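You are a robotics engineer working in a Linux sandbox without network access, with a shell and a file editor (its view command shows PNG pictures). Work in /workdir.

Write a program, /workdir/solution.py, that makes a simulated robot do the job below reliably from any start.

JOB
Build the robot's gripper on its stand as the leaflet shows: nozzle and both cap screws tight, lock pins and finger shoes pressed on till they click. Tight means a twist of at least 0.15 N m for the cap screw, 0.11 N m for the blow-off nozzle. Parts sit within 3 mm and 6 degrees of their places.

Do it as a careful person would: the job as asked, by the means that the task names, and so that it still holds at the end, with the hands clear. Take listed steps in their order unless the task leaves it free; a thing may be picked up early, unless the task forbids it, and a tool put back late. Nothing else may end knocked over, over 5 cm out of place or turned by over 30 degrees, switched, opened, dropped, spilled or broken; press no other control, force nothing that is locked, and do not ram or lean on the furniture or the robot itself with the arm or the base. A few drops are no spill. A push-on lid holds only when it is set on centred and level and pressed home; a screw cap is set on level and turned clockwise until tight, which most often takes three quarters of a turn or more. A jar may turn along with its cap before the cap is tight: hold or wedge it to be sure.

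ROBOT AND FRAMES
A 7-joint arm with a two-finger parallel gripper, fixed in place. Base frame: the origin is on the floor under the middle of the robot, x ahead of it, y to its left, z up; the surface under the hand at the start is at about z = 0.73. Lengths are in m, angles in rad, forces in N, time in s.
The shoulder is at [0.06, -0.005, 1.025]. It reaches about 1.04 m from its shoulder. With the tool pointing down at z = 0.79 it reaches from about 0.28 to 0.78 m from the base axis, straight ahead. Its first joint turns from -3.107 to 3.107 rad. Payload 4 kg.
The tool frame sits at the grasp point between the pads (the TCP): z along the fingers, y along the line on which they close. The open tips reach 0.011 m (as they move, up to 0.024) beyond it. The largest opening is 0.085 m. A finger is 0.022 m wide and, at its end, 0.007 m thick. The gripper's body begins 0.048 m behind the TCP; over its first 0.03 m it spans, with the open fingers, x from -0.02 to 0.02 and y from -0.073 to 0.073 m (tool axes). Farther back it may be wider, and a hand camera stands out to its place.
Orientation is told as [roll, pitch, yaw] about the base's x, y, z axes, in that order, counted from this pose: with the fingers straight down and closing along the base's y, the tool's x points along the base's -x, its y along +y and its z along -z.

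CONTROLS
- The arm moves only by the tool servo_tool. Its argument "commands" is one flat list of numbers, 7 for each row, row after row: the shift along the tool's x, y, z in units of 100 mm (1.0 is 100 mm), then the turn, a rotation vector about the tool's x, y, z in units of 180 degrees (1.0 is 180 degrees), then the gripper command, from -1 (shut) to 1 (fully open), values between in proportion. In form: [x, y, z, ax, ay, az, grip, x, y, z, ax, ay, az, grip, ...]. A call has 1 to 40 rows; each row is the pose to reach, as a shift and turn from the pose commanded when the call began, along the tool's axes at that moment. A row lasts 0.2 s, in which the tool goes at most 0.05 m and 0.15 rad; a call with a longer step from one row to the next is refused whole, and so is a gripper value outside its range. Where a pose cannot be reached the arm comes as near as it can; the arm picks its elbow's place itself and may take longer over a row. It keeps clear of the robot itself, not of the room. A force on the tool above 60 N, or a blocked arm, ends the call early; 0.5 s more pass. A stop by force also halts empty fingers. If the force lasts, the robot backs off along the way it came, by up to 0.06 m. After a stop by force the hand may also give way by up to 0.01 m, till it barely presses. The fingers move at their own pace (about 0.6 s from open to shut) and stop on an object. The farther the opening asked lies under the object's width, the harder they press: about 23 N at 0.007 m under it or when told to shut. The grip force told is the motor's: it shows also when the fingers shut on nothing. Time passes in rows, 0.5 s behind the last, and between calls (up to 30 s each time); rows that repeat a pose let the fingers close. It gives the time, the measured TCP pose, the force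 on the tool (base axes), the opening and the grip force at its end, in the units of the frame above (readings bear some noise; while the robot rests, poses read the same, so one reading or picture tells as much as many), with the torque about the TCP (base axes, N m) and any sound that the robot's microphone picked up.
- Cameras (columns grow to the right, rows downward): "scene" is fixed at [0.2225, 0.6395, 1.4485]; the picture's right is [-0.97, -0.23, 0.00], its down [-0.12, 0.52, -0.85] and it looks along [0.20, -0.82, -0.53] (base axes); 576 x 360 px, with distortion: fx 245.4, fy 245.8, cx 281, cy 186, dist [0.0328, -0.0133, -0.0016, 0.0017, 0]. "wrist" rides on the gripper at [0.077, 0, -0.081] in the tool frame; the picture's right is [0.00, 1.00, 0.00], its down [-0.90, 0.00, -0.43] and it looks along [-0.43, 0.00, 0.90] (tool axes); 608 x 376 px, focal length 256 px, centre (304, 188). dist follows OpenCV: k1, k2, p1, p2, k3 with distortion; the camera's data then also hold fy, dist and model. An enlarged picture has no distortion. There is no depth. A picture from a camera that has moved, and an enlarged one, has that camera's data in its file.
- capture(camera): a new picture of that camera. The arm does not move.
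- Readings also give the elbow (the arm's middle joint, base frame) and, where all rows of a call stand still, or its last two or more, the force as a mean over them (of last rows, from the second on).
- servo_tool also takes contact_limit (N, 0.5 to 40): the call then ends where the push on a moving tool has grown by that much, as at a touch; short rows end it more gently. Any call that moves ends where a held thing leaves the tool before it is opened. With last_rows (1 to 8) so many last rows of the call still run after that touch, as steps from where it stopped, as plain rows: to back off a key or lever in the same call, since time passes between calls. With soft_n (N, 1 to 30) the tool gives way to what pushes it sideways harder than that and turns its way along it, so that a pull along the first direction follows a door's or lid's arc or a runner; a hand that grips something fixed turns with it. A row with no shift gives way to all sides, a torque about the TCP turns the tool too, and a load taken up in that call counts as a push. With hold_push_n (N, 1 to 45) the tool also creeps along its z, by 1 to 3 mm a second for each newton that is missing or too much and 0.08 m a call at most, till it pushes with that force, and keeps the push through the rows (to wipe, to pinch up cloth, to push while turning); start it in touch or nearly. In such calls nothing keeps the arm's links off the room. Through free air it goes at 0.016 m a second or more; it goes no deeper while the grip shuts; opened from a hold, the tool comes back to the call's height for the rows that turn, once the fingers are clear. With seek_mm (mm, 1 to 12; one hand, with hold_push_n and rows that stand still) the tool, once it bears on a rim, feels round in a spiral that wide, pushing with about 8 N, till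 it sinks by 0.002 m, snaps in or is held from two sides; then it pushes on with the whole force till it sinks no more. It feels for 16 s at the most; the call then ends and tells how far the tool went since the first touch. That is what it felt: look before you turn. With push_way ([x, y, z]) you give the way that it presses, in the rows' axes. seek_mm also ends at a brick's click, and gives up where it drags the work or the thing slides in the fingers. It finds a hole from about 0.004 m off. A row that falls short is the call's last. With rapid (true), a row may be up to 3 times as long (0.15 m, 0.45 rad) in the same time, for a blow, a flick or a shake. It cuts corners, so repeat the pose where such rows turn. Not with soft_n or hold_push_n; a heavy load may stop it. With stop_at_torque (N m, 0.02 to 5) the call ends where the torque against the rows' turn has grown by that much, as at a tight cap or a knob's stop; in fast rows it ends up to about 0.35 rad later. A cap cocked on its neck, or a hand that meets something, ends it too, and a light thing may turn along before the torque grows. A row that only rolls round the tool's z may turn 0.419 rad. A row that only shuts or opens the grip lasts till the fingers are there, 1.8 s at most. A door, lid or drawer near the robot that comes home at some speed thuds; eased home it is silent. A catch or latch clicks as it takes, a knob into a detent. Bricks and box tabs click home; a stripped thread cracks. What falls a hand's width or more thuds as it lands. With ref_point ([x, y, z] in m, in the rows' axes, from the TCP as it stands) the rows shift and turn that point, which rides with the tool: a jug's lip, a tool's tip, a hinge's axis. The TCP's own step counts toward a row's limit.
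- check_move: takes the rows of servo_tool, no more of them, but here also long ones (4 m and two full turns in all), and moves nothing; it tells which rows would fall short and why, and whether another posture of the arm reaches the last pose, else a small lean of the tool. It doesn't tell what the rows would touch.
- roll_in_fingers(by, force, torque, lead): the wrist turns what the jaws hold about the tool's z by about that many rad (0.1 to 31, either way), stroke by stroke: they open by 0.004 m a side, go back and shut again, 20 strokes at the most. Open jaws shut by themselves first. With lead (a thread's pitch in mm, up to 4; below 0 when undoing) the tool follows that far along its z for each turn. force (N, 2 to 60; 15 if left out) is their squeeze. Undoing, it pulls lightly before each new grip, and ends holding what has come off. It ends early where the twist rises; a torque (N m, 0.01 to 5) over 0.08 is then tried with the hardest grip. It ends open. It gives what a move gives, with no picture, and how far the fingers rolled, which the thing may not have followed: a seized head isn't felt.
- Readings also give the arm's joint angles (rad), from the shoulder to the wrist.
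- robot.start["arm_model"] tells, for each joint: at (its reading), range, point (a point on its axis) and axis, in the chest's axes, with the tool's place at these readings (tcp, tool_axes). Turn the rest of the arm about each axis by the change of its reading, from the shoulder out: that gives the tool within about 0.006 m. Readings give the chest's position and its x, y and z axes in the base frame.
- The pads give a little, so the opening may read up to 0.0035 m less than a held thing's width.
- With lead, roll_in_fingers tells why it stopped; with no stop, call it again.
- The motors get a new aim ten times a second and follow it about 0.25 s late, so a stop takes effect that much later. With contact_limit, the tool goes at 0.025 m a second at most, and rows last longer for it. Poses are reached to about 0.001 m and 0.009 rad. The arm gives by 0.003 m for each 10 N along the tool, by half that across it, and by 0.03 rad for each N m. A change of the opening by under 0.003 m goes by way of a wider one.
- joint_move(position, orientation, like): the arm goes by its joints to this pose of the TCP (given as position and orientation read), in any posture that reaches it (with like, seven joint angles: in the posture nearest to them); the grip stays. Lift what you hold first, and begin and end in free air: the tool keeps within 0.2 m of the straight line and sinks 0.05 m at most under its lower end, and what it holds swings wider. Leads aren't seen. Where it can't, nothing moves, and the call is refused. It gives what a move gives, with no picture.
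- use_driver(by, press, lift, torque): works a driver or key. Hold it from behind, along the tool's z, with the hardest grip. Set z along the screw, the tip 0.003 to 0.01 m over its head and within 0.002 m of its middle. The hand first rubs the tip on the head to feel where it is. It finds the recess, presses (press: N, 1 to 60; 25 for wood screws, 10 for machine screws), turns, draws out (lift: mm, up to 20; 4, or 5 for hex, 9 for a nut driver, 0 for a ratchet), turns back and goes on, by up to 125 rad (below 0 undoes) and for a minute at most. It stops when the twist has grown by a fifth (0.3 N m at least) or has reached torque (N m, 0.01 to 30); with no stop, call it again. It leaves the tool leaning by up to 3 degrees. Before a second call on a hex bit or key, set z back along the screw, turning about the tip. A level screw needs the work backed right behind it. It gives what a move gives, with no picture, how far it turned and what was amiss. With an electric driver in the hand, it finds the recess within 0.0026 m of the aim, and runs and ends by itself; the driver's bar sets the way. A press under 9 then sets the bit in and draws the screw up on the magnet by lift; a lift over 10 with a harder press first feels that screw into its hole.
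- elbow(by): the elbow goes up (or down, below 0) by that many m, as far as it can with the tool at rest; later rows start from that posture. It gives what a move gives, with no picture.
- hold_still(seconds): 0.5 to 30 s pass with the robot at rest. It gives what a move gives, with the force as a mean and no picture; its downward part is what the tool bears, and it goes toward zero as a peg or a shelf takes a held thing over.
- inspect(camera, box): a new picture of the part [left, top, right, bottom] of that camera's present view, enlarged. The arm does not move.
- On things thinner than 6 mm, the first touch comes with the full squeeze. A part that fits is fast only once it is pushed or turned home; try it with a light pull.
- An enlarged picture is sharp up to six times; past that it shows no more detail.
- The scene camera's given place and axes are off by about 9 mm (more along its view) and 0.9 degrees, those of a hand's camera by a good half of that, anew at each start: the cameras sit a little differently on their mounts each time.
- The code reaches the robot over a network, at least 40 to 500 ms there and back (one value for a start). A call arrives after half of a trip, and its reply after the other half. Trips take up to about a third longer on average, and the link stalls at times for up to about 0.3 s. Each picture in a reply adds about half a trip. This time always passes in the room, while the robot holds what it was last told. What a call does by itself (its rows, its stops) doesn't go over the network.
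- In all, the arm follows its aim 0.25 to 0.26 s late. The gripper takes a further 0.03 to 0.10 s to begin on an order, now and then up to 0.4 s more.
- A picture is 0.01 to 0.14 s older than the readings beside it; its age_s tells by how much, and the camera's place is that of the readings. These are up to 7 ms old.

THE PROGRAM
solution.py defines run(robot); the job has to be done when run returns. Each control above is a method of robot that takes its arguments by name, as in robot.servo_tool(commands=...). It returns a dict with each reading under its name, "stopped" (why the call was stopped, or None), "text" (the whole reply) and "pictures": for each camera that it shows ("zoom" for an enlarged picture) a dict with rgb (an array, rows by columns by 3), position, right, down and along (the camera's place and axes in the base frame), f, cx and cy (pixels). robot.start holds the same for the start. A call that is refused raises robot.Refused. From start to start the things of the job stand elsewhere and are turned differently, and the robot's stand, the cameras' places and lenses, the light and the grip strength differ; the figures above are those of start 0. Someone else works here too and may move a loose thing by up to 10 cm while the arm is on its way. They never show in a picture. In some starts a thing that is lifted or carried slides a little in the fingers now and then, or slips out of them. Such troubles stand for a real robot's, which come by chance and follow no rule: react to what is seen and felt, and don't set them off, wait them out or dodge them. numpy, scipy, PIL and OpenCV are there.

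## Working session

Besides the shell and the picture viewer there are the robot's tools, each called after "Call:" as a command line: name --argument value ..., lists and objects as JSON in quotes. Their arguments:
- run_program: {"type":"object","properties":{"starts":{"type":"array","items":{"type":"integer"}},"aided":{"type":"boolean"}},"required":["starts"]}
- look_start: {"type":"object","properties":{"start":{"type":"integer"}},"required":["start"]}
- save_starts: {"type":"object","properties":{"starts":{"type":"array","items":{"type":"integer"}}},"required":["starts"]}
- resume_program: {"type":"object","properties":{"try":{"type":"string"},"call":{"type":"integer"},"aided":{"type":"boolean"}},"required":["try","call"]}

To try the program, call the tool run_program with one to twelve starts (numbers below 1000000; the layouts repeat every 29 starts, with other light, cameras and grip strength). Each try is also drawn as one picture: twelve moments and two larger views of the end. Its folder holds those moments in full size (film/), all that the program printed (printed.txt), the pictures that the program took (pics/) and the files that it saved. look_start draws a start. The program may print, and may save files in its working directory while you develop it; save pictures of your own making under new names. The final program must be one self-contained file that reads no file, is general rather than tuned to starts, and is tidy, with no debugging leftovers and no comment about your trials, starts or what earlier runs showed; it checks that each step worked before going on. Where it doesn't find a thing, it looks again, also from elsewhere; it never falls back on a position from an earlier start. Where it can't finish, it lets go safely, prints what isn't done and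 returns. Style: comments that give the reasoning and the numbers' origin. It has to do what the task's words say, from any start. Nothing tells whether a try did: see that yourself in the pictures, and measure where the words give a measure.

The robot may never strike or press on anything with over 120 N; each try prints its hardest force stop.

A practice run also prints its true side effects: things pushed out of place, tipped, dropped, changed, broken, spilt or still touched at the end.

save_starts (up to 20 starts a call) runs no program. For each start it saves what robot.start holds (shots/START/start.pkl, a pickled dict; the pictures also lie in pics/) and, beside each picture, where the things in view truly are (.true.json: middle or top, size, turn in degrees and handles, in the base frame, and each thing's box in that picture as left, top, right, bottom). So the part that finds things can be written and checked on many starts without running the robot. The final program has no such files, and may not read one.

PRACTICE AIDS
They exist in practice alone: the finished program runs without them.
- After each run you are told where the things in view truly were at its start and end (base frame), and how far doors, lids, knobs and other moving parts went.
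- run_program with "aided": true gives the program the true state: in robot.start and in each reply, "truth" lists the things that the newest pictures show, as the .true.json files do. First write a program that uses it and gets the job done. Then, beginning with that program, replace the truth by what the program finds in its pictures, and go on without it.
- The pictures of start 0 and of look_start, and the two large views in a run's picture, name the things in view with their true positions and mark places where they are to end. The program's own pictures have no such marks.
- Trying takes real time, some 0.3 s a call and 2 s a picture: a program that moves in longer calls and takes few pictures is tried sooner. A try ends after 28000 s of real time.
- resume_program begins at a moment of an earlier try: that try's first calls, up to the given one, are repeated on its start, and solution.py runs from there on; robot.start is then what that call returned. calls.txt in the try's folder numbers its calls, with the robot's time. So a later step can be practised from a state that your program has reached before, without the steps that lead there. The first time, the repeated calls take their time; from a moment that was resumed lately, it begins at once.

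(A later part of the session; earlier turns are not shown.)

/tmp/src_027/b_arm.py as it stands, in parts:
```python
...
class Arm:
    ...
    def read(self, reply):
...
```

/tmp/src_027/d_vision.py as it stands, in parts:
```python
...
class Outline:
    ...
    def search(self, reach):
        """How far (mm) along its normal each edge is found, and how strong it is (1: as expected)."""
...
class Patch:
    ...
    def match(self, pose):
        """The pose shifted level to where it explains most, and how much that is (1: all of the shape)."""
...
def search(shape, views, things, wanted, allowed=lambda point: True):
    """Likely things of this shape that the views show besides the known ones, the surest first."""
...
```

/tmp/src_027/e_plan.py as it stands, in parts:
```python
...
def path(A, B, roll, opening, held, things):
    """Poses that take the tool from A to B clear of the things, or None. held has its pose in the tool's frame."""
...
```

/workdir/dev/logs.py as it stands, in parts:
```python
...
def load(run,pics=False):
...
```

```bash
cd /workdir; cat > dev/e7.py <<'EOF'
"""compact key stage summary"""
import re,sys,numpy as np
def vec(s): return np.array([float(x) for x in s.split()])
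for run in sys.argv[1:]:
    print('---',run); o=''; pokes=[]; inside=False
    for l in open(f'/workdir/runs/{run}/trace.txt',errors='ignore'):
        m=re.match(r'\[(\d+) (\d+)s cpu\d+\]\s+(.*)',l)
        if not m: continue
        n,t,x=m.groups()
        if x.startswith('=='): inside=x.split()[1]=='8'
        if not inside: continue
        if x.startswith('poke'): pokes.append(vec(re.search(r'\[(.*)\]',x)[1]))
        elif x.startswith('entered'):
            p=pokes[-1] if pokes else np.zeros(3); f=pokes[0]-p if pokes else p
            o+=f' {len(pokes)}({p[0]:.1f},{p[1]:.1f}'+(f'|{f[0]:.1f},{f[1]:.1f})' if len(pokes)>1 else ')'); pokes=[]
        elif x.startswith('NOT in'): o+=f' NOT{len(pokes)}({pokes[0][0]:.1f},{pokes[0][1]:.1f},z{pokes[0][2]:.0f})' if pokes else ' NOT0'; pokes=[]
        elif x.startswith('plan') or x.startswith('rescue'): o+=f'\n [{n}] '+re.sub(r' c[0-9./]*| o\d+/\d+','',x)
        elif x.startswith('tip ') or x.startswith('screw '): o+=f'\n [{n}] '+re.sub(r'\s+',' ',x)
        elif x.startswith('range'): o+=' '+x
        elif x.startswith('!!'): o+='\n '+x.split('Trouble:')[-1]
        elif x.startswith('driven'): o+=' DRIVEN'
    print(o)
EOF
python3 dev/e7.py 027_start{32,37,40,47,51,56,39} | cut -c1-420
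```

```text
--- 027_start32

 [245] plan 15/15 w72 at[ -0. -12.]
 [258] tip [ 0.5 -0. -1.5] 0.1deg err [-0.4 -1.5 0. ] dyaw 0.1 tilt 0/0 range 308.3
 [260] screw [0.1 0.3] err [ 0.2 -0.4 -0.2] tilt 0/0 1(-66.1,0.3) 4(-67.7,-1.6|3.0,-0.6) 4(-68.0,-1.3|2.0,-1.5) 4(-67.3,-0.3|1.6,-1.3) 2(-66.5,-0.1|1.9,-0.5) 12(-67.3,-1.1|2.3,0.5) 11(-67.1,-1.0|3.2,0.0) 4(-66.5,-0.4|0.9,-0.9) DRIVEN range 308.3
 [413] screw [ 0.3 -0.1] err [ 0.1 -0.9 -0.3] tilt 0/0 1(66.0,-0.2) 1(66.1,0.1) 1(66.2,1.2) 1(66.0,1.3) 2(66.3,1.7|-0.1,1.3) 1(66.0,1.9) 1(66.5,2.2) 1(66.1,1.5) DRIVEN
--- 027_start37

 [236] plan 15/15 w72 at[ -0. -12.]
 [250] tip [-0.6 0.1 -0.1] 0.3deg err [ 1. -0.3 0.3] dyaw -0.2 tilt 0/0 range 308.3
 [252] screw [-0.3 0.7] err [ 1.1 -0.1 -0.1] tilt 0/0 1(-66.5,-0.5) 1(-66.3,0.0) NOT1(-66.6,-1.5,z78)
 [272] tip [0.8 0.3 3. ] 0.8deg err [ 1.3 -0.7 1. ] dyaw 0.2 tilt 1/1
 [276] screw [-0.3 -0.4] err [ 1.7 -0.1 -0.1] tilt 0/0 1(-66.5,-0.8) 7(-65.8,-0.4|-2.0,-0.1) 1(-66.1,-0.9) 7(-66.6,-0.6|-1.7,0.8) 7(-65.8,0.3|-1.8,0.2) 7(-66.4,0.5|-1.3,1.1) DRIVEN range 308.3
 [387] screw [-1.7 1. ] err [1.7 0.2 0. ] tilt 0/0 NOT1(65.5,-2.0,z83)
 [395] tip [-3.6 -0.2 4.6] 1.2deg err [2.1 0.4 0.9] dyaw -0.2 tilt 1/0
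 [397] screw [ 0.2 -0.1] err [1.9 0.1 0. ] tilt 0/0 NOT7(65.5,-2.1,z83)
  the key does not go into the screw
 [421] tip [-2.6 -0.1 5.2] 0.6deg err [ 1.9 -0.3 -0.1] dyaw 0.3 tilt 0/1
 [440] plan 15/15 w72 at[ -0. -12.]
 [453] tip [0.3 0.3 5.5] 0.9deg err [ 1.1 -0.7 -0.1] dyaw 0.1 tilt 1/1 range 308.3
 [455] screw [0.2 0.6] err [1.6 0.1 0.1] tilt 0/0 1(65.9,-1.7) 4(65.0,-2.4|1.2,-0.1) 5(65.7,-2.1|0.1,0.5) 1(65.6,-2.2) 4(65.2,-2.7|1.6,0.5) 1(65.4,-2.4) 1(65.4,-2.0) DRIVEN
--- 027_start40

 [270] plan 15/15 w72 at[ -0. -12.]
 [283] tip [-0.6 0.6 0.4] 0.4deg err [ 1.1 0.2 -0.1] dyaw 0.0 tilt 0/0 range 308.3
 [285] screw [-0.3 0.3] err [ 1.2 -0.1 -0. ] tilt 0/0 1(-65.5,-0.6) 1(-67.0,-0.4) 1(-66.3,0.3) 1(-66.8,-0.0) 1(-66.2,-0.2) 1(-66.4,-0.2) 1(-66.1,-0.5) 2(-66.5,-1.0|-0.1,1.4) DRIVEN range 308.3
 [340] screw [-2. 0.7] err [ 0.9 0.3 -0.4] tilt 0/0 2(65.0,-0.4|1.6,-0.5) 4(65.1,-1.3|1.9,-0.3) 1(65.8,-0.6) 2(65.9,-1.0|1.9,0.5) 2(65.9,-1.4|2.0,-0.1) 4(65.7,-1.3|2.1,-0.6) 5(65.8,-2.6|2.3,1.7) 4(65.5,-2.5|2.4,0.0) DRIVEN
--- 027_start47

 [251] plan 8/8 w72 at[  0. -12.]
 [266] tip [-0.5 0.2 0.2] 0.3deg err [-0.8 1.7 -0.1] dyaw 0.1 tilt 0/0 range 308.3
 [268] screw [0.1 0.3] err [-0.7 1.1 0.2] tilt 0/0 1(-65.5,-1.0) 1(-65.9,-1.7) 1(-66.0,-2.1) 1(-66.2,-1.9) NOT6(-65.6,-1.7,z75)
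 [312] tip [-1.3 0. 6.8] 0.1deg err [-0.5 0.6 -0.1] dyaw -0.0 tilt 0/1
 [316] screw [0.7 0.5] err [-0.8 1.1 -0. ] tilt 0/0 1(-65.8,-1.1) 6(-65.6,0.5|-1.6,1.7) 2(-66.0,0.0|-1.5,2.0) NOT1(-66.7,3.1,z77)
 [361] tip [-0.2 0.6 7. ] 0.5deg err [-0.1 1.3 -0.3] dyaw -0.3 tilt 1/1
 [363] screw [-1.2 -0.1] err [-0.6 1.5 -0.5] tilt 0/0 5(-66.1,0.1|-0.2,0.9) DRIVEN range 308.3
 [385] screw [-3.5 0.6] err [-0.1 1.3 0.1] tilt 0/0 1(65.8,-1.3) 1(66.0,-1.4) 1(65.8,-2.4) 1(65.7,-3.0) 1(65.9,-2.2) 1(65.2,-2.8) 1(65.7,-2.5) 1(65.7,-2.6) DRIVEN
--- 027_start51

 [257] plan 8/8 w72 at[  0. -12.]
 [269] tip [-0.5 -0.2 -1.5] 0.4deg err [ 1.3 0.9 -0.3] dyaw -0.0 tilt 0/0 range 308.3
 [271] screw [-0.3 0.3] err [ 1. 0.8 -0.4] tilt 0/0 1(-66.1,-1.3) 1(-66.2,-0.7) 1(-66.0,-0.8) 5(-66.4,-0.6|0.2,1.4) 1(-66.1,-0.2) 1(-66.4,-0.1) 1(-66.4,-0.2) 1(-66.5,-0.2) DRIVEN range 308.3
 [334] screw [-3.6 1.1] err [ 0.5 1.4 -0.1] tilt 0/0 NOT1(65.1,-2.1,z81)
 [342] tip [0.4 0.6 4.2] 0.6deg err [1.7 0.8 0.3] dyaw -0.1 tilt 0/1
 [344] screw [ 0.1 -0.3] err [ 0.7 1.1 -0.1] tilt 0/0 1(65.3,-1.7) 1(65.3,-2.4) 1(65.3,-2.9) 1(65.4,-3.1) 1(65.6,-3.3) 1(65.4,-3.0) 1(65.7,-3.2) 1(65.2,-3.1) DRIVEN
--- 027_start56

 [275] plan 8/8 w72 at[  0. -12.]
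 [288] tip [-0.1 -0.7 -0.8] 0.4deg err [ 0.4 -1. -0.2] dyaw 0.0 tilt 0/1 range 308.3
 [290] screw [0.2 0.2] err [ 1. -0.9 0.1] tilt 0/0 1(-65.7,-0.3) 1(-66.1,-0.3) 1(-66.1,-0.8) 1(-66.3,-0.5) 2(-66.2,-0.5|1.8,-1.0) 13(-66.2,-1.1|2.1,1.3) 4(-65.5,0.2|1.9,1.5) 5(-66.5,-0.4|1.8,0.4) DRIVEN range 308.3
 [403] screw [-2.6 0.1] err [ 0.7 -0.8 0.2] tilt 0/0 1(65.5,-2.1) 1(65.7,-2.5) NOT4(66.6,-2.2,z76)
 [432] tip [0.3 0.9 9.5] 1.1deg err [ 0.3 -0.1 -0.3] dyaw -0.3 tilt 1/2
 [434] screw [ 0.3 -0.1] err [ 0.2 -0.6 -0.9] tilt 0/0 1(66.0,-2.1) 1(65.7,-2.0) 1(65.7,-2.6) 1(65.4,-2.4) 1(65.6,-2.4) NOT3(64.7,-3.4,z68)
 [482] tip [-2.1 -0.3 2.4] 0.9deg err [ 1.2 -0.2 0.5] dyaw -0.3 tilt 1/0
 [484] screw [-0.2 -0.8] err [ 0.2 -0.8 -0.6] tilt 0/0 1(66.1,-2.2) DRIVEN
--- 027_start39

 [274] plan 15/15 w72 at[ -0. -12.]
 [287] tip [-0.1 -0.1 -0.7] 0.1deg err [-0.1 1. 0.4] dyaw -0.1 tilt 0/0 range 308.3
 [289] screw [0.2 0. ] err [0.2 0.8 0.4] tilt 0/0 1(-66.2,-1.0) 7(-65.3,0.9|-2.4,1.4) 6(-66.1,0.2|-1.5,1.2) 2(-66.1,0.6|-1.7,1.4) 7(-65.5,0.9|-2.3,1.4) 1(-66.2,0.5) 7(-65.9,0.6|-1.8,0.4) 6(-65.9,0.8|-1.0,1.5) DRIVEN range 308.3
 [428] screw [-3.3 0.1] err [0.8 0.8 0.5] tilt 0/0 5(64.5,-2.7|1.7,1.0) 1(66.5,-1.4) 1(66.3,-0.8) 1(66.1,-1.2) 1(66.0,-1.2) 1(66.3,-1.0) 1(65.8,-1.0) 1(65.9,-0.6) DRIVEN
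```

```bash
cd /workdir; python3 dev/e7.py 027_start{34,43,53,57} | cut -c1-520
```

```text
--- 027_start34

 [293] plan 15/15 w72 at[ -0. -12.]
  the hex key has left the fingers
 [343] plan 0/3 w72 at[ 0. -4.]>57/30 w72 at[-7. -9.]
  the hex key has left the fingers
 [388] plan 0/3 w72 at[ 0. -4.]>57/30 w72 at[-7. -9.]
 [407] plan 60/30 w72 at[-7. -9.]
 [425] tip [-1.3 0.1 3.2] 1.4deg err [-0.3 0.5 -0.3] dyaw -0.3 tilt 1/0 range 136.9
 [427] screw [ 0.6 -3.7] err [-0.6 -4.1 0.2] tilt 0/0 NOT20(-60.9,0.4,z78)
 [493] tip [0.3 0.1 0.1] 0.1deg err [-1. 1.1 -0.3] dyaw -0.2 tilt 0/1
 [495] screw [0.5 0.2] err [-0. -3.9 0.2] tilt 0/0 13(-66.3,-0.9|4.3,1.1) 2(-66.3,-1.1|-1.1,-1.5) 8(-65.7,-0.9|-2.3,-0.5) 2(-66.7,-1.0|-1.7,-0.4) 3(-65.8,-0.5|-1.4,-2.4) 1(-66.1,-0.8) 8(-65.8,-0.7|-1.9,-1.0) 8(-66.6,-0.4|-0.8,-1.6) 3(-66.2,-0.7|-2.3,-2.1) 8(-66.2,-0.8|-1.9,-1.7) 8(-66.3,-0.5|-2.0,-1.6) 7(-66.5,-0.8|-1.6,-1.3) 3(-67.0,-0.8|-1.1,-1.0) 7(-66.7,-1.5|-2.9,-0.4) 8(-66.1,-0.4|-2.4,-1.6) 8(-66.7,-0.8|-2.9,-1.1) NOT2(-67.0,-1.1,z70)
 [834] tip [2.6 0.5 3.4] 0.5deg err [-0.8 0.4 0.5] dyaw -0.0 tilt 0/1
 [836] screw [ 1.1 -1.3] err [-0.2 -0.6 0.5] tilt 0/0 NOT6(-67.8,-1.6,z70)
  the key does not go into the screw
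 [861] tip [7. 0.2 6.6] 1.5deg err [-0.2 -0.4 0.4] dyaw -0.1 tilt 2/2
 [898] plan 38/52 w72 at[-7. -4.]>15/15 w72 at[ -0. -12.]
 [912] tip [-0.5 0. 0.3] 0.3deg err [-0.6 0.7 -0.4] dyaw 0.0 tilt 1/0
 [922] plan 15/15 w72 at[ -0. -12.]
 [935] tip [-2.5 1.8 -1. ] 1.6deg err [-0.6 -0. -0.2] dyaw 0.2 tilt 2/1 range 308.3
 [937] screw [-0.4 0.2] err [-1.1 0.2 -0.4] tilt 0/0 4(-66.5,-1.1|1.8,-1.6) DRIVEN range 308.3
 [955] screw [-0.2 0.4] err [-0.7 0.6 0.2] tilt 0/0 1(66.0,1.5) 1(64.6,1.7) 1(64.7,2.6) 1(65.3,2.8) 1(65.2,3.2) 1(65.3,3.0) 1(65.1,2.6) NOT5(66.2,3.9,z72)
 [1017] tip [-0.3 -0.5 7.1] 0.9deg err [0.7 1.1 0.1] dyaw -0.1 tilt 1/2
 [1019] screw [-0.3 -0.2] err [-1. 0.6 0.5] tilt 0/0 NOT2(64.9,2.2,z70)
  the key does not go into the screw
 [1033] tip [-1.4 -0.2 3.8] 0.2deg err [-0.2 1. 0.3] dyaw 0.1 tilt 0/1
 [1052] plan 15/15 w72 at[ -0. -12.]
 [1065] tip [ 0.2 -0.7 -0.4] 0.3deg err [-1.4 0.1 0.5] dyaw -0.3 tilt 0/0 range 308.3
 [1069] screw [-0.4 0.4] err [-1. 0.5 -0. ] tilt 0/0 NOT2(66.2,2.0,z80)
 [1077] tip [ 0.7 0.9 10. ] 1.7deg err [-0.8 0.6 -0.1] dyaw -0.1 tilt 2/2
 [1079] screw [-0.2 0.2] err [-1.2 0.7 -0. ] tilt 0/0 1(65.6,1.9) DRIVEN
--- 027_start43

 [295] plan 17/15 w72 at[ -0. -12.]
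 [308] tip [-4.8 0.3 9.4] 1.1deg err [-0.7 0.9 0.3] dyaw 0.2 tilt 1/1 range 308.3
 [310] screw [0.1 0.6] err [-0.9 1.5 -0.1] tilt 0/0 1(-65.7,-0.8) 5(-67.1,-2.3|2.7,0.3) 4(-66.3,-0.7|2.2,-1.3) 12(-68.0,-3.3|4.0,-0.3) 3(-67.2,-1.5|2.0,-2.3) NOT1(-65.7,-2.7,z79)
 [408] tip [-0.8 0.1 6.3] 0.6deg err [0.6 1.2 0.1] dyaw 0.3 tilt 0/2
 [410] screw [0.7 0.3] err [-0.5 0.9 0.2] tilt 0/0 1(-66.0,-1.2) 4(-66.3,-1.3|2.0,-1.0)
  the hex key has left the fingers
 [484] plan 0/3 w72 at[ 0. -4.]>57/30 w72 at[-7. -9.]
 [504] plan 60/30 w72 at[-7. -7.]
 [520] tip [-0.1 -0.2 0.4] 0.2deg err [-0.2 1.1 0.4] dyaw -0.2 tilt 0/0 range 133.5
 [522] screw [0. 0.] err [-0.9 0.8 -0.2] tilt 0/0 7(-65.6,-0.2|2.4,-3.2) 5(-65.9,0.2|3.1,0.8) DRIVEN range 124.3
 [548] screw [-2.7 -2.2] err [-0.8 -1.8 0. ] tilt 0/0 5(66.2,-2.6|2.9,1.1) 1(66.4,-2.5) 1(66.9,-2.3) 1(66.7,-2.8) 1(66.7,-2.4) 1(66.3,-2.6) 1(66.2,-2.7) 1(66.5,-2.6) 1(66.3,-2.5) NOT1(65.9,-1.6,z78)
 [613] tip [ 3.1 -0.4 2.9] 0.7deg err [-1.6 0.7 0.1] dyaw -0.1 tilt 1/0
 [615] screw [ 0.6 -0.9] err [-0.4 0. 0.6] tilt 0/0 1(66.0,-2.7) 1(65.9,-2.5) 1(65.9,-3.0) 1(66.3,-2.5) 1(66.0,-2.9) NOT1(66.4,-2.8,z79)
 [648] tip [13.4 -0.5 6.5] 4.2deg err [-1.1 1.1 0.3] dyaw -0.1 tilt 4/4
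 [654] screw [ 0.8 -0.1] err [-0.7 0.7 -0.5] tilt 0/0 1(65.7,-2.3) NOT18(65.0,-7.2,z72)
 [729] tip [1.7 0.1 0.9] 0.4deg err [-0.4 0.1 0.3] dyaw 0.3 tilt 1/0
 [733] screw [ 3.9 -0.2] err [-0.6 1.1 -0.1] tilt 0/0 3(63.9,-3.1|-1.3,0.1) NOT5(63.9,-11.3,z71)
  the hex key has left the fingers
 [835] plan 32/58 w72 at[ 7. -4.]>15/15 w72 at[ -0. -12.]
 [849] tip [ 0.3 -0.1 0.5] 0.3deg err [-1.1 1. 0.1] dyaw -0.2 tilt 0/0
 [864] plan 15/15 w72 at[ -0. -12.]
 [877] tip [-2.6 1.9 -0.8] 1.7deg err [-0.9 0.2 0.3] dyaw 0.0 tilt 2/2 range 308.3
 [881] screw [-0.3 0.1] err [-1.1 1.1 -0.7] tilt 0/0 1(66.0,-2.9) 1(65.6,-2.9) DRIVEN
--- 027_start53

 [268] plan 30/30 w72 at[  0. -12.]
 [282] tip [-0.3 -0.2 -0.2] 0.2deg err [0.2 1.6 0. ] dyaw -0.1 tilt 0/0 range 208.0
 [286] screw [-0.2 -0. ] err [-0.4 1.1 -0.3] tilt 0/0 1(-66.1,1.1) 2(-66.0,0.9|-1.8,0.5) 1(-66.5,0.3) 12(-67.5,1.6|3.1,1.6) 12(-67.8,1.0|0.8,3.9) 1(-66.3,0.7) 1(-66.1,-0.4) 2(-65.7,-0.4|-1.0,-1.3) 18(-64.2,-0.7|-4.1,-1.6) 1(-65.7,-0.9) 17(-63.5,-0.9|-5.4,1.2) NOT14(-63.0,0.8,z73)
 [584] tip [-4.1 0.1 0.7] 1.6deg err [1.9 2.1 0.5] dyaw -0.1 tilt 2/0
 [586] screw [0.3 2.3] err [0.1 1.1 1.4] tilt 0/0 1(-66.0,-0.1) NOT13(-61.6,-0.1,z70)
 [677] tip [-4.8 -0.1 -2.3] 2.7deg err [1.3 0.7 0.3] dyaw -0.1 tilt 2/1
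 [679] screw [0.6 3.2] err [-0.7 1.2 0.6] tilt 0/0 6(-66.5,1.6|-1.1,2.0) DRIVEN range 203.4
 [715] screw [-1.1 -0.2] err [-0.8 1. -0.3] tilt 0/0 1(65.4,-1.7) 1(65.7,-0.2) 1(65.2,0.9) 1(65.1,0.1) 1(65.9,-0.8) 1(65.7,0.7) 7(66.8,0.0|-1.9,-0.2) 3(65.5,-2.2|3.0,-1.4) 15(70.1,-7.2|-0.6,3.1) NOT1(73.2,-14.6,z78)
 [892] tip [-5.3 -0.9 -0. ] 2.3deg err [3.1 1.3 0.1] dyaw 0.1 tilt 2/1
 [894] screw [0. 0.] err [-13.4 -4.5 0.6] tilt 0/0 NOT0
  the key does not go into the screw
 [960] tip [-0.1 -0.1 0.1] 0.1deg err [0.9 3.4 0.4] dyaw -0.1 tilt 0/3
 [979] plan 0/0 w13 at[-4. -2.]
  the right screw did not stand in its thread
 [1017] plan 30/30 w72 at[  0. -12.]
 [1031] tip [ 0.2 -1.1 -0.8] 0.5deg err [0.4 1. 0.6] dyaw -0.0 tilt 1/1 range 206.8
 [1033] screw [-0.4 -0.1] err [-0.3 0.9 -1.3] tilt 0/0 1(66.2,2.4) 1(65.0,2.5) 12(64.6,2.2|2.3,-0.1) 1(66.0,1.4) 1(65.2,0.7) DRIVEN
--- 027_start57

 [535] plan 30/30 w72 at[  0. -12.]
 [548] tip [-2.5 0. 8.1] 1.0deg err [0.2 1.2 0.2] dyaw -0.1 tilt 1/1 range 210.3
 [550] screw [0.1 0.1] err [ 0.2 1.5 -0. ] tilt 0/0 1(-65.9,-0.8) 1(-65.7,-0.4) 11(-66.8,-0.3|3.1,-0.4) 4(-66.6,-0.7|2.6,-0.6) NOT6(-66.6,-0.5,z75)
 [641] tip [-3.9 -0.2 3.2] 0.9deg err [0.3 1.8 0.5] dyaw 0.2 tilt 1/0
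 [643] screw [-0.2 -0.1] err [0.6 1.5 1. ] tilt 0/0 1(-65.6,-0.7) 12(-67.2,0.1|3.6,-1.5) 6(-65.0,-0.8|-1.3,1.5) NOT16(-62.5,-1.1,z73)
 [771] tip [-2.6 -0.1 -0.6] 1.3deg err [1.2 1.7 0. ] dyaw 0.1 tilt 1/0
 [773] screw [0.5 1.8] err [ 0.4 1.6 -0.6] tilt 0/0 4(-65.7,-0.5|2.4,-0.5) NOT9(-63.1,-1.2,z72)
 [852] tip [-3.8 -0.5 -2.1] 2.2deg err [ 1.1 0.5 -0.1] dyaw 0.0 tilt 3/2
 [856] screw [0. 0.] err [-1.2 -3.6 -0.4] tilt 0/0 NOT20(-61.8,-1.5,z72)
  the key does not go into the screw
 [924] tip [-5.1 1. -3.3] 3.1deg err [-1.3 1.3 -0.3] dyaw -0.2 tilt 3/1
 [953] plan 33/30 w72 at[  0. -12.]
 [966] tip [-2.1 0.9 1.2] 0.8deg err [-0. 0.6 0. ] dyaw 0.3 tilt 1/1 range 209.1
 [970] screw [-0.2 0.3] err [ 0.4 1.3 -0.4] tilt 0/0 1(-66.0,0.1) NOT1(-66.4,1.2,z78)
 [983] tip [-1.8 -0.9 6.9] 1.1deg err [-0.4 1. -0.4] dyaw 0.2 tilt 1/1
 [985] screw [ 0. -1.3] err [ 0.3 1.2 -0.2] tilt 0/0 6(-65.7,0.0|0.2,0.8) 2(-65.5,2.2|0.5,0.7) DRIVEN range 200.0
 [1028] screw [-2.4 0.5] err [-0.1 1.5 -0.1] tilt 0/0 NOT7(65.4,-2.3,z78)
 [1054] tip [-3.6 0. 4. ] 0.6deg err [-0.1 0.9 0.5] dyaw -0.2 tilt 0/0
 [1056] screw [-0.7 -0.5] err [-0.9 1. -0.1] tilt 0/0 1(66.3,-2.8) 1(66.5,-2.8) 1(66.7,-2.6) 1(66.3,-2.5) 1(66.4,-2.7) 1(66.7,-2.8) 1(66.2,-2.6) 1(66.2,-1.2) 1(66.3,-2.3) 1(66.1,-2.3) 1(66.3,-2.1) 1(65.8,-2.4) NOT3(68.0,-3.6,z70)
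 [1136] tip [-2.5 0.1 4.9] 0.2deg err [ 1.1 1.4 -0.6] dyaw 0.1 tilt 0/2
 [1140] screw [0.9 1.6] err [-0.2 1.7 0.5] tilt 0/0 1(66.4,-2.6) DRIVEN
```

```bash
cd /workdir; cat dev/record.py; cat dev/logs.py; cat dev/e1.py
```

```text
# ---- development only: log every call for offline replay
KNOWN_ = {'', 'chest axes', 'position', 'mean force', 'chest position', 'contact_force', 'gripper_width', 'joint angles', "joints allow a turn about the tool's z of", 'grip_force', 'elbow', 'orientation', 'time', 'wrist_torque'}
class Recorder:
    def __init__(s, robot):
        import pickle
        s.p = pickle; s.r = robot; s.start = robot.start; s.Refused = robot.Refused; s.f = open('log.pkl', 'wb'); s.n = 0; s.t = 0; s.truth = []; s.log = None
        s.note('start', {}, robot.start)
    def note(s, name, kw, r):
        q = dict(r); q['pictures'] = {c: {k: v for k, v in p.items() if k != 'rgb'} for c, p in r.get('pictures', {}).items()}
        s.p.dump((name, kw, q), s.f); s.f.flush(); s.last = r; s.t = r.get('time', s.t)
        if q['pictures']: s.truth = r.get('truth', [])
        odd = [l for l in r.get('text', '').split('\n') if name not in ('inspect', 'capture') and l.split(':')[0] not in KNOWN_]
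        if s.log and name != 'elbow' and (odd or 'refused' in r or name in ('use_driver', 'roll_in_fingers') or 'seek_mm' in kw):
            s.log('   .', name, {k: v for k, v in kw.items() if k not in ('commands', 'push_way')}, '|', ' | '.join(odd), r.get('refused', ''))
    def __getattr__(s, name):
        def call(**kw):
            s.n += 1
            try: r = getattr(s.r, name)(**kw)
            except s.Refused as e:
                s.note(name, kw, {'refused': str(e)}); raise
            s.note(name, kw, r); return r
        return call
import pickle,glob,numpy as np
from PIL import Image
def load(run,pics=False):
    out=[]; f=open(f'/workdir/runs/{run}/log.pkl','rb')
    while True:
        try: out.append(pickle.load(f))
        except Exception: break
    if pics:
        F={c:sorted(glob.glob(f'/workdir/runs/{run}/pics/*_{c}.png')) for c in ('scene','wrist','zoom')}
        for i,(n,kw,r) in enumerate(out):
            for c,p in r.get('pictures',{}).items():
                p['file']=F[c].pop(0)
                if pics is True: p['rgb']=np.array(Image.open(p['file']).convert('RGB'))
    return out
import sys; sys.path.insert(0,'dev')
from logs import *
np.set_printoptions(suppress=True,precision=1,linewidth=250)
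run=sys.argv[1]; L=load(run); a,b=int(sys.argv[2]),int(sys.argv[3]); names=sys.argv[4].split(',') if len(sys.argv)>4 else ['key','screw']
for i,(n,kw,r) in enumerate(L):
    if a<=i<=b:
        if 'position' not in r: print(i,n); continue
        p=np.array(r['position'])*1000
        T=sorted((x for x in r.get('truth',[]) if x['name'].split()[-1] in names),key=lambda x:np.linalg.norm((np.array(x['centre'])*1000-p)[:2]))[:2]; T.sort(key=lambda x:x['name'])
        print(i,len(kw.get('commands',[]))//7 or n,*[f'{k[:4]}{v}' for k,v in kw.items() if k not in('commands','push_way','camera','box')],f"t{r['time']:.0f}",*p.round(1),'|',*np.degrees(r['orientation']).round().astype(int),'F',*np.round(r.get('contact_force')).astype(int),f"w{r['gripper_width']*1000:.1f}",'STOP' if r['stopped'] else '',*[l for l in r['text'].split('\n') if l.startswith('heard')],*[f"| {x['name'].split()[-1]} {' '.join(str(round(c*1000)) for c in x['centre'])} y{x['yaw']:.0f} t{x['tilt']}" for x in T])
```

```bash
cd /workdir; cat > dev/e8.py <<'EOF'
"""key strokes: measured tip vs call, using a tip in the tool frame estimated from the stroke's commanded rows"""
import sys; sys.path.insert(0,'dev')
from logs import *
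from scipy.spatial.transform import Rotation as R
np.set_printoptions(suppress=True,precision=1,linewidth=250)
FD=np.diag([-1.,1,-1])
def pose(r):
    T=np.eye(4); T[:3,3]=np.array(r['position'])*1000; T[:3,:3]=R.from_euler('xyz',r['orientation']).as_matrix()@FD; return T
def rows(kw):
    out=[]
    for c in np.reshape(kw['commands'],(-1,7)):
        T=np.eye(4); T[:3,3]=c[:3]*100; T[:3,:3]=R.from_rotvec(c[3:6]*np.pi).as_matrix(); out.append(T)
    return out
run=sys.argv[1]; L=load(run); a,b=int(sys.argv[2]),int(sys.argv[3]); tip=None
def findtip(kw):
    Ts=rows(kw); A=np.vstack([T[:3,:3]-Ts[0][:3,:3] for T in Ts[1:]]); y=np.concatenate([Ts[0][:3,3]-T[:3,3] for T in Ts[1:]])
    ax=R.from_matrix(Ts[1][:3,:3]@Ts[0][:3,:3].T).as_rotvec(); ax/=np.linalg.norm(ax); ax*=np.sign(ax[2])
    p=np.linalg.lstsq(A,y,rcond=1e-3)[0]; p=p-ax*(p@ax); return p+ax*103
for i in range(a,b):
    n,kw,r=L[i]
    if kw.get('stop_at_torque')==0.12 and len(kw['commands'])>7*17 and tip is None: tip=findtip(kw); print('tip',tip)
for i in range(a,b):
    n,kw,r=L[i]
    if 'position' not in r: continue
    T=pose(r); p=T[:3,:3]@tip+T[:3,3]
    if i==a: p0=p*(1,1,0)
    sc=sorted((np.array(x['centre'])*1000 for x in r.get('truth',[]) if 'screw' in x['name']),key=lambda c:np.linalg.norm((c-p)[:2]))[:1]
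    print(i,len(kw.get('commands',[]))//7 or n,*[f'{k[:4]}{v}' for k,v in kw.items() if k not in('commands','push_way','camera','box')],p-p0,'yaw %.0f'%np.degrees(r['orientation'][2]),'F',np.array(r['contact_force']),'STOP' if r['stopped'] else '',*[c-p0 for c in sc])
EOF
python3 dev/e8.py 027_start40 342 385
```

```text
tip [-28.7   0.   98.9]
342 12 cont4 [  0.    0.  823.9] yaw -93 F [ 0.7 -0.1  1. ] STOP [  0.7   0.6 794. ]
343 2 [  0.1   0.1 831.3] yaw -93 F [-0.2 -0.1 -0.6]  [  0.7   0.6 794. ]
344 2 cont4 [  0.5   1.3 827.5] yaw -93 F [ 1.  -0.4 -0.6]  [  0.7   0.6 794. ]
345 12 cont4 [  0.4   1.5 819.3] yaw -93 F [1.4 0.3 0.2] STOP [  0.7   0.6 794. ]
346 4 hold5 [  0.4   1.5 819.3] yaw -93 F [0.8 1.3 3.3]  [  0.7   0.6 794. ]
347 31 stop0.12 [ -0.6   0.5 818.5] yaw 16 F [-0.8  0.5  3.9]  [  0.7   0.6 794. ]
348 1 [ -0.6   0.5 818.5] yaw 20 F [-0.1  1.7  5.1]  [  0.7   0.6 794. ]
349 40 [ -1.1   0.5 826.8] yaw -65 F [0.6 0.2 0. ]  [  0.7   0.6 794. ]
350 3 [ -0.6  -0.3 826.2] yaw -40 F [ 0.4  0.2 -0.8]  [  0.7   0.6 794. ]
351 2 cont4 [ -0.9  -0.5 824.7] yaw -40 F [ 0.   0.3 -0.3]  [  0.7   0.6 794. ]
352 12 cont4 [ -0.7  -0.4 823.4] yaw -40 F [-0.2  0.   0.5] STOP [  0.7   0.6 794. ]
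353 2 [ -0.4   0.6 830.5] yaw -40 F [-0.2  0.6  0.6]  [  0.7   0.6 794. ]
354 2 cont4 [ -0.4  -0.1 826.7] yaw -40 F [ 0.2  0.  -0.7]  [  0.7   0.6 794. ]
355 12 cont4 [  0.2  -0.4 823.2] yaw -40 F [-0.4  0.7  0.4] STOP [  0.7   0.6 794. ]
356 2 [ -0.4  -0.6 830.3] yaw -40 F [ 0.2  0.4 -0.7]  [  0.7   0.6 794. ]
357 2 cont4 [  1.5   1.1 827.1] yaw -40 F [ 0.2 -0.6 -0.3]  [  0.7   0.6 794. ]
358 12 cont4 [  0.9   0.2 823.4] yaw -40 F [-0.4  0.2  0.1] STOP [  0.7   0.6 794. ]
359 2 [  1.2  -0.1 829.9] yaw -40 F [-0.1 -0.8 -0.6]  [  0.7   0.6 794. ]
360 2 cont4 [  0.4   0.5 827. ] yaw -40 F [ 0.1 -0.1 -1.1]  [  0.7   0.6 794. ]
361 12 cont4 [ -0.4   1.5 818.7] yaw -40 F [-0.9  0.3  0.2] STOP [  0.7   0.6 794. ]
362 39 stop0.12 [ -0.    0.6 818.2] yaw 16 F [-0.1  0.4 -0.7]  [  0.7   0.6 793. ]
363 1 [  0.    0.3 818.7] yaw 20 F [-0.5  1.7  0.1]  [  0.7   0.6 793. ]
364 40 [ -0.1   0.6 828.3] yaw -64 F [ 0.6  0.4 -0.3]  [  0.7   0.6 793. ]
365 3 [  0.8   0.7 828.6] yaw -40 F [-0.5  0.7  0.5]  [  0.7   0.6 793. ]
366 2 cont4 [  0.1   0.8 826.2] yaw -40 F [ 0.7  0.1 -0.4]  [  0.7   0.6 793. ]
367 12 cont4 [ -0.    1.  817.5] yaw -40 F [ 0.3 -0.6  1. ] STOP [  0.7   0.6 793. ]
368 39 stop0.12 [ -0.7   0.3 817. ] yaw 16 F [-1.3  1.9 -0.7]  [ -0.3   0.6 792. ]
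369 1 [ -0.8  -0.  817.3] yaw 20 F [-0.3  2.  -0.2]  [ -0.3   0.6 792. ]
370 40 [  0.1  -0.2 827. ] yaw -64 F [-0.1 -0.7 -0.3]  [ -0.3   0.6 792. ]
371 3 [ -0.3  -1.2 827.3] yaw -40 F [ 0.1 -0.2  0. ]  [ -0.3   0.6 792. ]
372 2 cont4 [ -0.2  -1.  825.4] yaw -40 F [-0.6  1.3 -1.2]  [ -0.3   0.6 792. ]
373 12 cont4 [ -0.1  -0.8 821.5] yaw -40 F [ 0.3 -0.6  0.1] STOP [ -0.3   0.6 792. ]
374 2 [ -1.2  -0.4 827.9] yaw -40 F [-0.2  0.1 -0.4]  [ -0.3   0.6 792. ]
375 2 cont4 [ -0.9  -0.6 824.5] yaw -40 F [-0.1 -0.7 -0.2]  [ -0.3   0.6 792. ]
376 12 cont4 [ -0.7   0.9 816.7] yaw -39 F [0.5 0.3 0.3] STOP [ -0.3   0.6 792. ]
377 39 stop0.12 [ -0.9  -0.1 816.7] yaw 16 F [-1.3  1.7 -1.6]  [ -0.3   0.6 790. ]
378 1 [ -1.1  -0.1 817.9] yaw 20 F [-0.2  1.  -0.3]  [ -0.3   0.6 790. ]
379 40 [ -1.2   0.8 826.6] yaw -64 F [ 0.8  0.5 -0.7]  [ -0.3   0.6 790. ]
380 3 [ -1.1   0.4 826.7] yaw -40 F [-0.8  0.1 -0.9]  [ -0.3   0.6 790. ]
381 2 cont4 [ -1.1   0.5 825.6] yaw -40 F [ 0.7 -0.7 -0.3]  [ -0.3   0.6 790. ]
382 12 cont4 [ -1.3  -0.9 820.7] yaw -40 F [ 0.  -0.6 -0.1] STOP [ -0.3   0.6 790. ]
383 2 [ -0.5   0.2 827.1] yaw -40 F [-0.7  0.5 -0.5]  [ -0.3   0.6 790. ]
384 2 cont4 [ -1.1   0.2 824. ] yaw -40 F [ 0.3 -0.8 -0.6]  [ -0.3   0.6 790. ]
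```

```bash
cd /workdir; sed -i 's/>7\*17 and/>7*16 and/' dev/e8.py; grep -a "entered\|tips" runs/027_start53/trace.txt | sed -n '/^\[7[12]/,/^\[89/p' | cut -c1-90 | head -24; python3 dev/e8.py 027_start53 717 900 | grep -v " 2 \[\| 2 cont4\| 12 cont4 .*STOP.*NOPE" | awk '!/12 cont4/ || c++%4==0' | cut -c1-120 | head -70
```

```text
[717 1633s cpu97]  entered [ 0.9  0.6 -3.7] F [0.5 0.9 0.6] top 76.7
[722 1652s cpu97]  entered [-0.2 -0.2 -3.8] F [ 0.3 -0.4  0.2] top 76.4
[722 1652s cpu97]   tips [0.1 0.1 0.1]
[727 1672s cpu97]  entered [ 0.6  1.  -3.6] F [ 0.2  0.  -0.2] top 76.0
[727 1672s cpu97]   tips [-0.4 -0.2 -0.3]
[732 1692s cpu97]  entered [-0.6  1.1 -3.7] F [0.7 0.8 0.8] top 75.6
[732 1692s cpu97]   tips [-0.3  0.4 -0.2]
[738 1713s cpu98]  entered [-0.1 -0.8 -3.3] F [-1.4 -1.   5.5] top 75.2
[738 1713s cpu98]   tips [ 0.3 -0.   0.2]
[743 1735s cpu98]  entered [ 0.2  0.2 -3.7] F [ 0.3 -0.3  0.6] top 75.0
[743 1735s cpu98]   tips [-0.1 -0.  -0. ]
[766 1784s cpu98]  entered [-0.8 -2.6 -3.5] F [ 0.8 -1.6 -0.8] top 74.6
[766 1784s cpu98]   tips [0.8 0.  0.6]
[777 1814s cpu98]  entered [ 0.1  0.5 -3.5] F [0.3 1.7 0.7] top 74.2
[777 1814s cpu98]   tips [-0.2  0.  -0.1]
[824 1903s cpu98]  entered [-4.3 -2.8 -3.6] F [-0.4  0.1  1. ] top 73.9
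[824 1903s cpu98]   tips [0.8 1.  0.5]
[1035 2429s cpu161]  entered [ 0.5 -0.2 -3.7] F [0.7 0.2 0.5] top 71.7
[1040 2448s cpu161]  entered [ 0.5  1.4 -3.6] F [-0.8  1.  -0.3] top 71.2
[1040 2448s cpu161]   tips [-0.5 -0.  -0.3]
[1078 2522s cpu161]  entered [ 0.4  2.3 -4. ] F [1.3 0.2 0.6] top 70.9
[1078 2522s cpu161]   tips [-0.9  0.1 -0.5]
[1083 2540s cpu161]  entered [-0.2 -1.1 -3.4] F [ 0.1 -0.7 -0.4] top 70.3
[1083 2540s cpu161]   tips [ 0.4 -0.   0.2]
tip [-55.1  -0.2  87. ]
717 12 cont4 [  0.    0.  821.4] yaw -148 F [0.5 0.9 0.6] STOP [ -0.3  -0.4 794. ]
718 18 stop0.12 [  1.8  -0.2 822.1] yaw 70 F [1.  0.6 1.2]  [  1.7  -0.4 794. ]
719 1 [  1.7   0.  821.4] yaw 76 F [-0.8  0.6 -1.8]  [  1.7  -0.4 794. ]
720 28 [  0.2  -0.9 832.8] yaw -102 F [-0.1  0.6 -1. ]  [  1.7  -0.4 794. ]
723 24 stop0.12 [  2.1  -0.4 821.7] yaw 70 F [ 0.7 -0.8  0.3]  [  2.7  -0.4 793. ]
724 1 [  2.1  -0.6 821. ] yaw 77 F [ 1.1  0.6 -0.9]  [  2.7  -0.4 793. ]
725 28 [  2.6  -0.7 832.4] yaw -102 F [ 0.9 -0.2  0. ]  [  2.7  -0.4 793. ]
728 24 stop0.12 [  2.8  -0.9 821.2] yaw 70 F [ 0.4 -0.6 -0.6]  [  2.7  -0.4 793. ]
729 1 [  2.3  -1.  820.9] yaw 75 F [ 0.6  0.2 -0.5]  [  2.7  -0.4 793. ]
730 28 [  2.2   0.2 830.8] yaw -106 F [ 0.   0.5 -0.8]  [  1.7  -0.4 793. ]
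733 24 stop0.12 [  1.4  -0.2 820.4] yaw 71 F [ 0.7  1.  -0.4]  [  0.7  -0.4 792. ]
734 1 [  1.1  -0.2 819.9] yaw 74 F [ 0.3  1.1 -0.6]  [  0.7  -0.4 792. ]
735 28 [ -0.3  -0.5 829.6] yaw -106 F [ 0.4 -0.5 -0.7]  [  0.7  -0.4 792. ]
737 12 cont4 [  0.8   0.3 820.4] yaw -106 F [0.1 0.6 1.2] STOP [  0.7  -0.4 792. ]
738 4 hold5 [  0.9   0.3 820.3] yaw -106 F [-1.4 -1.   5.5]  [  0.7  -0.4 792. ]
739 24 stop0.12 [  2.2  -0.5 819.7] yaw 67 F [ 1.7 -0.4  1.4]  [  2.7  -0.4 791. ]
740 1 [  2.2  -0.8 819.4] yaw 72 F [ 1.  -0.1  1.4]  [  2.7  -0.4 791. ]
741 28 [  1.   -2.8 827.3] yaw -108 F [0.2 0.6 0.3]  [  2.7  -0.4 791. ]
744 24 stop0.12 [  2.8   1.  821.3] yaw 71 F [ 0.8 -0.4  0.6]  [  2.7  -0.4 791. ]
745 1 [  2.6   0.9 820.5] yaw 75 F [1.5 0.4 0. ]  [  2.7  -0.4 791. ]
746 28 [  1.    1.3 827.9] yaw -106 F [ 0.3  0.  -0.6]  [  2.7  -0.4 791. ]
754 12 cont4 [  2.9   1.6 824.3] yaw -105 F [0.2 0.3 0.2] STOP [  2.7  -0.4 791. ]
766 12 cont4 [  1.6  -0.7 819.5] yaw -105 F [ 0.8 -1.6 -0.8] STOP [  2.7  -0.4 791. ]
767 24 stop0.12 [  0.1   0.2 820. ] yaw 69 F [0.7 1.3 2.3]  [ -0.3  -0.4 790. ]
768 1 [ -0.4  -0.2 818.9] yaw 75 F [ 1.3  2.7 -1. ]  [ -0.3  -0.4 790. ]
769 28 [ -2.5  -1.8 830.3] yaw -103 F [-0.1  0.3 -0.6]  [ -0.3  -0.4 790. ]
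778 24 stop0.12 [ -0.8  -0.9 818.8] yaw 69 F [1.1 0.9 2.4]  [ -0.3  -0.4 790. ]
779 1 [ -1.   -1.7 818.7] yaw 75 F [ 2.8  2.2 -1. ]  [ -0.3  -0.4 790. ]
780 28 [ -3.8  -4.  827.9] yaw -103 F [ 0.7  0.2 -0.4]  [ -0.3  -0.4 790. ]
782 12 cont4 [ -2.8  -4.1 823.5] yaw -103 F [0.5 1.2 0. ] STOP [ -0.3  -0.4 790. ]
794 12 cont4 [ -3.5  -1.7 823.5] yaw -103 F [ 0.6  0.  -0.3] STOP [ -0.3  -0.4 790. ]
806 12 cont4 [  0.1  -3.3 823.6] yaw -103 F [0.3 0.7 1. ] STOP [ -0.3  -0.4 790. ]
818 12 cont4 [ -4.5  -1.5 823.7] yaw -103 F [ 0.7 -0.6 -0.6] STOP [ -0.3  -0.4 790. ]
825 24 stop0.12 [ -6.4  -3.7 818.5] yaw 70 F [-2.5  0.4  1.7]  [  3.7  -0.4 790. ]
826 1 [ -8.3  -5.2 818.1] yaw 75 F [ 0.9 -0.6  1. ]  [  3.7  -0.4 790. ]
827 28 [-12.4  -9.5 827.9] yaw -104 F [ 0.8  0.6 -0.1]  [  3.7  -0.4 790. ]
830 5 [-12.6  -9.1 830.3] yaw -104 F [-0.5 -0.6  0.7]  [  3.7  -0.4 790. ]
832 12 cont4 [-12.8  -8.4 812.4] yaw -104 F [ 0.4  0.  -1.3]  [  3.7  -0.4 790. ]
833 5 [-12.6  -8.5 830.1] yaw -104 F [ 0.1 -0.2 -0.2]  [  3.7  -0.4 790. ]
836 4 [-11.2  -7.8 827.9] yaw -104 F [-0.2 -0.6 -0.2]  [  3.7  -0.4 790. ]
839 4 [-11.8  -8.  827.9] yaw -104 F [ 0.  -0.2 -1.2]  [  3.7  -0.4 790. ]
842 4 [-10.2  -6.5 830.2] yaw -105 F [-0.2 -0.4  0. ]  [  3.7  -0.4 790. ]
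844 12 cont4 [-11.5  -6.6 813.3] yaw -105 F [ 0.4  0.6 -0.1]  [  3.7  -0.4 790. ]
845 4 [ -9.7  -6.7 829.1] yaw -105 F [ 0.   0.1 -0.8]  [  3.7  -0.4 790. ]
848 4 [-10.4  -7.9 828.9] yaw -105 F [ 0.5  0.8 -1.1]  [  3.7  -0.4 790. ]
851 4 [-10.2  -7.2 829.2] yaw -105 F [ 0.8 -0.6 -0.3]  [  3.7  -0.4 790. ]
854 4 [ -7.3  -5.9 829.6] yaw -105 F [ 0.1  0.7 -0.6]  [  3.7  -0.4 790. ]
856 12 cont4 [ -8.   -4.1 814. ] yaw -105 F [-0.3  0.5 -0.8]  [  3.7  -0.4 790. ]
857 4 [ -7.9  -5.  829.5] yaw -105 F [ 0.1  0.3 -1.4]  [  3.7  -0.4 790. ]
860 4 [ -8.   -4.1 828.3] yaw -105 F [-0.1  0.9 -0.7]  [  3.7  -0.4 790. ]
863 4 [-10.2  -4.9 829.2] yaw -105 F [ 0.1 -0.5 -0.7]  [  3.7  -0.4 790. ]
866 4 [-10.1  -4.8 829.9] yaw -105 F [-0.1  0.8 -0.2]  [  3.7  -0.4 790. ]
868 12 cont4 [-13.8  -4.6 812.5] yaw -105 F [-0.2  0.6 -0.2]  [  3.7  -0.4 790. ]
869 5 [-12.9  -3.5 828.9] yaw -105 F [-0.2  0.3 -0.9]  [  3.7  -0.4 790. ]
872 4 [-12.8  -6.8 829.5] yaw -105 F [ 1.  -0.5 -1.2]  [  3.7  -0.4 790. ]
875 5 [-12.2  -6.8 829.9] yaw -105 F [-0.5  0.4 -0.2]  [  3.7  -0.4 790. ]
878 4 [-10.6  -9.2 828.5] yaw -105 F [ 0.3  1.2 -0.5]  [  3.7  -0.4 790. ]
880 12 cont4 [-10.2  -9.4 813.1] yaw -105 F [ 0.3  0.4 -0.7]  [  3.7  -0.4 790. ]
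881 4 [-10.6  -9.9 829. ] yaw -105 F [ 0.3  0.1 -0.2]  [  3.7  -0.4 790. ]
884 4 [ -9.3  -9.7 828.4] yaw -105 F [-0.4  0.2 -1.1]  [  3.7  -0.4 790. ]
887 4 [ -6.9  -8.  828.4] yaw -105 F [ 0.2 -0.3 -0.6]  [  3.7  -0.4 790. ]
888 29 [ 39.9 298.8 800.4] yaw 180 F [ 0.2 -0.3 -0.4]  [  0.7 131.6 787. ]
889 24 cont2 [ 41.8 296.9 779.3] yaw 180 F [ 0.  -0.4  0.2] STOP [  0.7 131.6 787. ]
890 4 hold2 [ 41.8 296.9 779.3] yaw 180 F [-0.4 -0.3  2.3]  [  0.7 131.6 787. ]
891 3 [ 41.  295.3 803.4] yaw 180 F [-0.4  0.   0.2]  [  0.7 131.6 787. ]
893 27 [ -9.   -2.8 859. ] yaw -105 F [ 0.1  0.2 -0.1]  [  0.7 131.6 787. ]
895 9 cont4 [ -8.6  -4.  829. ] yaw -105 F [0.7 0.1 0. ]  [  3.7  -0.4 790. ]
897 4 [ -8.7  -4.6 831.8] yaw -105 F [ 0.2 -0.1 -0.5]  [  3.7  -0.4 790. ]
899 12 cont4 [ -8.3  -4.  816.1] yaw -105 F [-0.5 -0.6 -0.1]  [  3.7  -0.4 790. ]
```

```bash
cd /workdir; cat > dev/e9.py <<'EOF'
"""which predictor of the next entry is best?"""
import sys,re; sys.path.insert(0,'dev')
from logs import *
src=open('dev/e8.py').read(); exec(src[src.index('from scipy'):src.index('run=sys')]); exec(src[src.index('def findtip'):src.index('for i in range(a,b)')])
SEQ=[]
for run in sys.argv[1:]:
    L=load(run); seq=[]; tip=None; lean=0
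    for l in open(f'runs/{run}/trace.txt',errors='ignore'):
        m=re.match(r'\[(\d+) (\d+)s cpu\d+\]\s+(.*)',l)
        if not m: continue
        n,x=int(m[1]),m[3]
        if x.startswith(('tip [','driven','!!')):
            if len(seq)>1: SEQ.append((run,lean,seq))
            seq=[]; tip=None
        if x.startswith('entered') and L[n+1][1].get('stop_at_torque')==0.12 and len(L[n+1][1]['commands'])>7*5 and n+3<len(L):
            if tip is None: tip=findtip(L[n+1][1]); lean=np.degrees(np.arccos(-pose(L[n][2])[2,2]))
            P=lambda k:(pose(L[k][2])@np.r_[tip,1])[:2]
            seq.append(dict(e=P(n),s=P(n+1),l=P(n+2),F=np.array(L[n+2][2]['contact_force'][:2])+L[n+1][2]['contact_force'][:2],Fe=np.array(L[n][2]['contact_force'][:2]),u=P(n+3)))
def score(name,f):
    for lo,hi in ((0,20),(20,40)):
        E=np.array([np.linalg.norm(f(s,k)-s[k+1]['e']) for _,lean,s in SEQ if lo<=lean<hi for k in range(len(s)-1)])
        print(f'{name:28s}' if lo==0 else '',f'n{len(E)} med {np.median(E):.2f} rms {np.sqrt((E**2).mean()):.2f} <1.1: {(E<1.1).mean():.2f} >2: {(E>2).mean():.2f}',end=' | ' if lo==0 else '\n')
score('entered',lambda s,k:s[k]['e'])
score('left',lambda s,k:s[k]['l'])
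for w in (0.25,0.5): score(f'mix {w}',lambda s,k:(1-w)*s[k]['e']+w*s[k]['l'])
score('left+offset',lambda s,k:s[k]['l']+(np.mean([s[j+1]['e']-s[j]['l'] for j in range(k)],0) if k else 0))
for w in (0.3,0.5,0.7): score(f'mix{w}+offset',lambda s,k:(1-w)*s[k]['e']+w*s[k]['l']+(np.sum([s[j+1]['e']-(1-w)*s[j]['e']-w*s[j]['l'] for j in range(k)],0)/(k+1) if k else 0))
def ema(s,k,a):
    p=s[0]['e']
    for j in range(1,k+1): p=p+a*(s[j]['e']-p)
    return p
for a in (0.5,0.7): score(f'ema {a}',lambda s,k:ema(s,k,a))
for c in (0.1,0.2,0.3): score(f'left+{c}F',lambda s,k:s[k]['l']+c*s[k]['F'])
for c in (0.1,0.2,0.3): score(f'mix+{c}F',lambda s,k:(s[k]['l']+c*s[k]['F']+s[k]['e'])/2)
EOF
python3 dev/e9.py 027_start{32,37,40,47,51,56,39,34,43,53,57}
```

```text
entered                      n104 med 0.52 rms 0.93 <1.1: 0.82 >2: 0.06 |  n67 med 0.54 rms 1.26 <1.1: 0.76 >2: 0.07
left                         n104 med 1.06 rms 1.69 <1.1: 0.52 >2: 0.21 |  n67 med 1.59 rms 2.12 <1.1: 0.31 >2: 0.30
mix 0.25                     n104 med 0.54 rms 0.92 <1.1: 0.80 >2: 0.04 |  n67 med 0.68 rms 1.30 <1.1: 0.78 >2: 0.10
mix 0.5                      n104 med 0.64 rms 1.08 <1.1: 0.74 >2: 0.09 |  n67 med 0.93 rms 1.49 <1.1: 0.63 >2: 0.12
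left+offset                  n104 med 0.61 rms 0.91 <1.1: 0.79 >2: 0.04 |  n67 med 0.79 rms 1.81 <1.1: 0.66 >2: 0.15
mix0.3+offset                n104 med 0.48 rms 0.85 <1.1: 0.85 >2: 0.04 |  n67 med 0.59 rms 1.32 <1.1: 0.81 >2: 0.12
mix0.5+offset                n104 med 0.47 rms 0.83 <1.1: 0.82 >2: 0.03 |  n67 med 0.70 rms 1.40 <1.1: 0.79 >2: 0.10
mix0.7+offset                n104 med 0.53 rms 0.87 <1.1: 0.82 >2: 0.03 |  n67 med 0.74 rms 1.53 <1.1: 0.73 >2: 0.13
ema 0.5                      n104 med 0.75 rms 1.05 <1.1: 0.72 >2: 0.07 |  n67 med 0.54 rms 1.35 <1.1: 0.79 >2: 0.07
ema 0.7                      n104 med 0.58 rms 0.95 <1.1: 0.78 >2: 0.06 |  n67 med 0.46 rms 1.30 <1.1: 0.79 >2: 0.07
left+0.1F                    n104 med 0.98 rms 1.63 <1.1: 0.55 >2: 0.17 |  n67 med 1.53 rms 2.09 <1.1: 0.36 >2: 0.31
left+0.2F                    n104 med 1.03 rms 1.63 <1.1: 0.54 >2: 0.18 |  n67 med 1.43 rms 2.11 <1.1: 0.30 >2: 0.33
left+0.3F                    n104 med 1.18 rms 1.70 <1.1: 0.46 >2: 0.21 |  n67 med 1.44 rms 2.19 <1.1: 0.31 >2: 0.31
mix+0.1F                     n104 med 0.65 rms 1.05 <1.1: 0.73 >2: 0.08 |  n67 med 0.88 rms 1.48 <1.1: 0.64 >2: 0.10
mix+0.2F                     n104 med 0.71 rms 1.04 <1.1: 0.75 >2: 0.06 |  n67 med 0.82 rms 1.50 <1.1: 0.61 >2: 0.10
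mix+0.3F                     n104 med 0.74 rms 1.06 <1.1: 0.73 >2: 0.06 |  n67 med 0.89 rms 1.53 <1.1: 0.66 >2: 0.07
```

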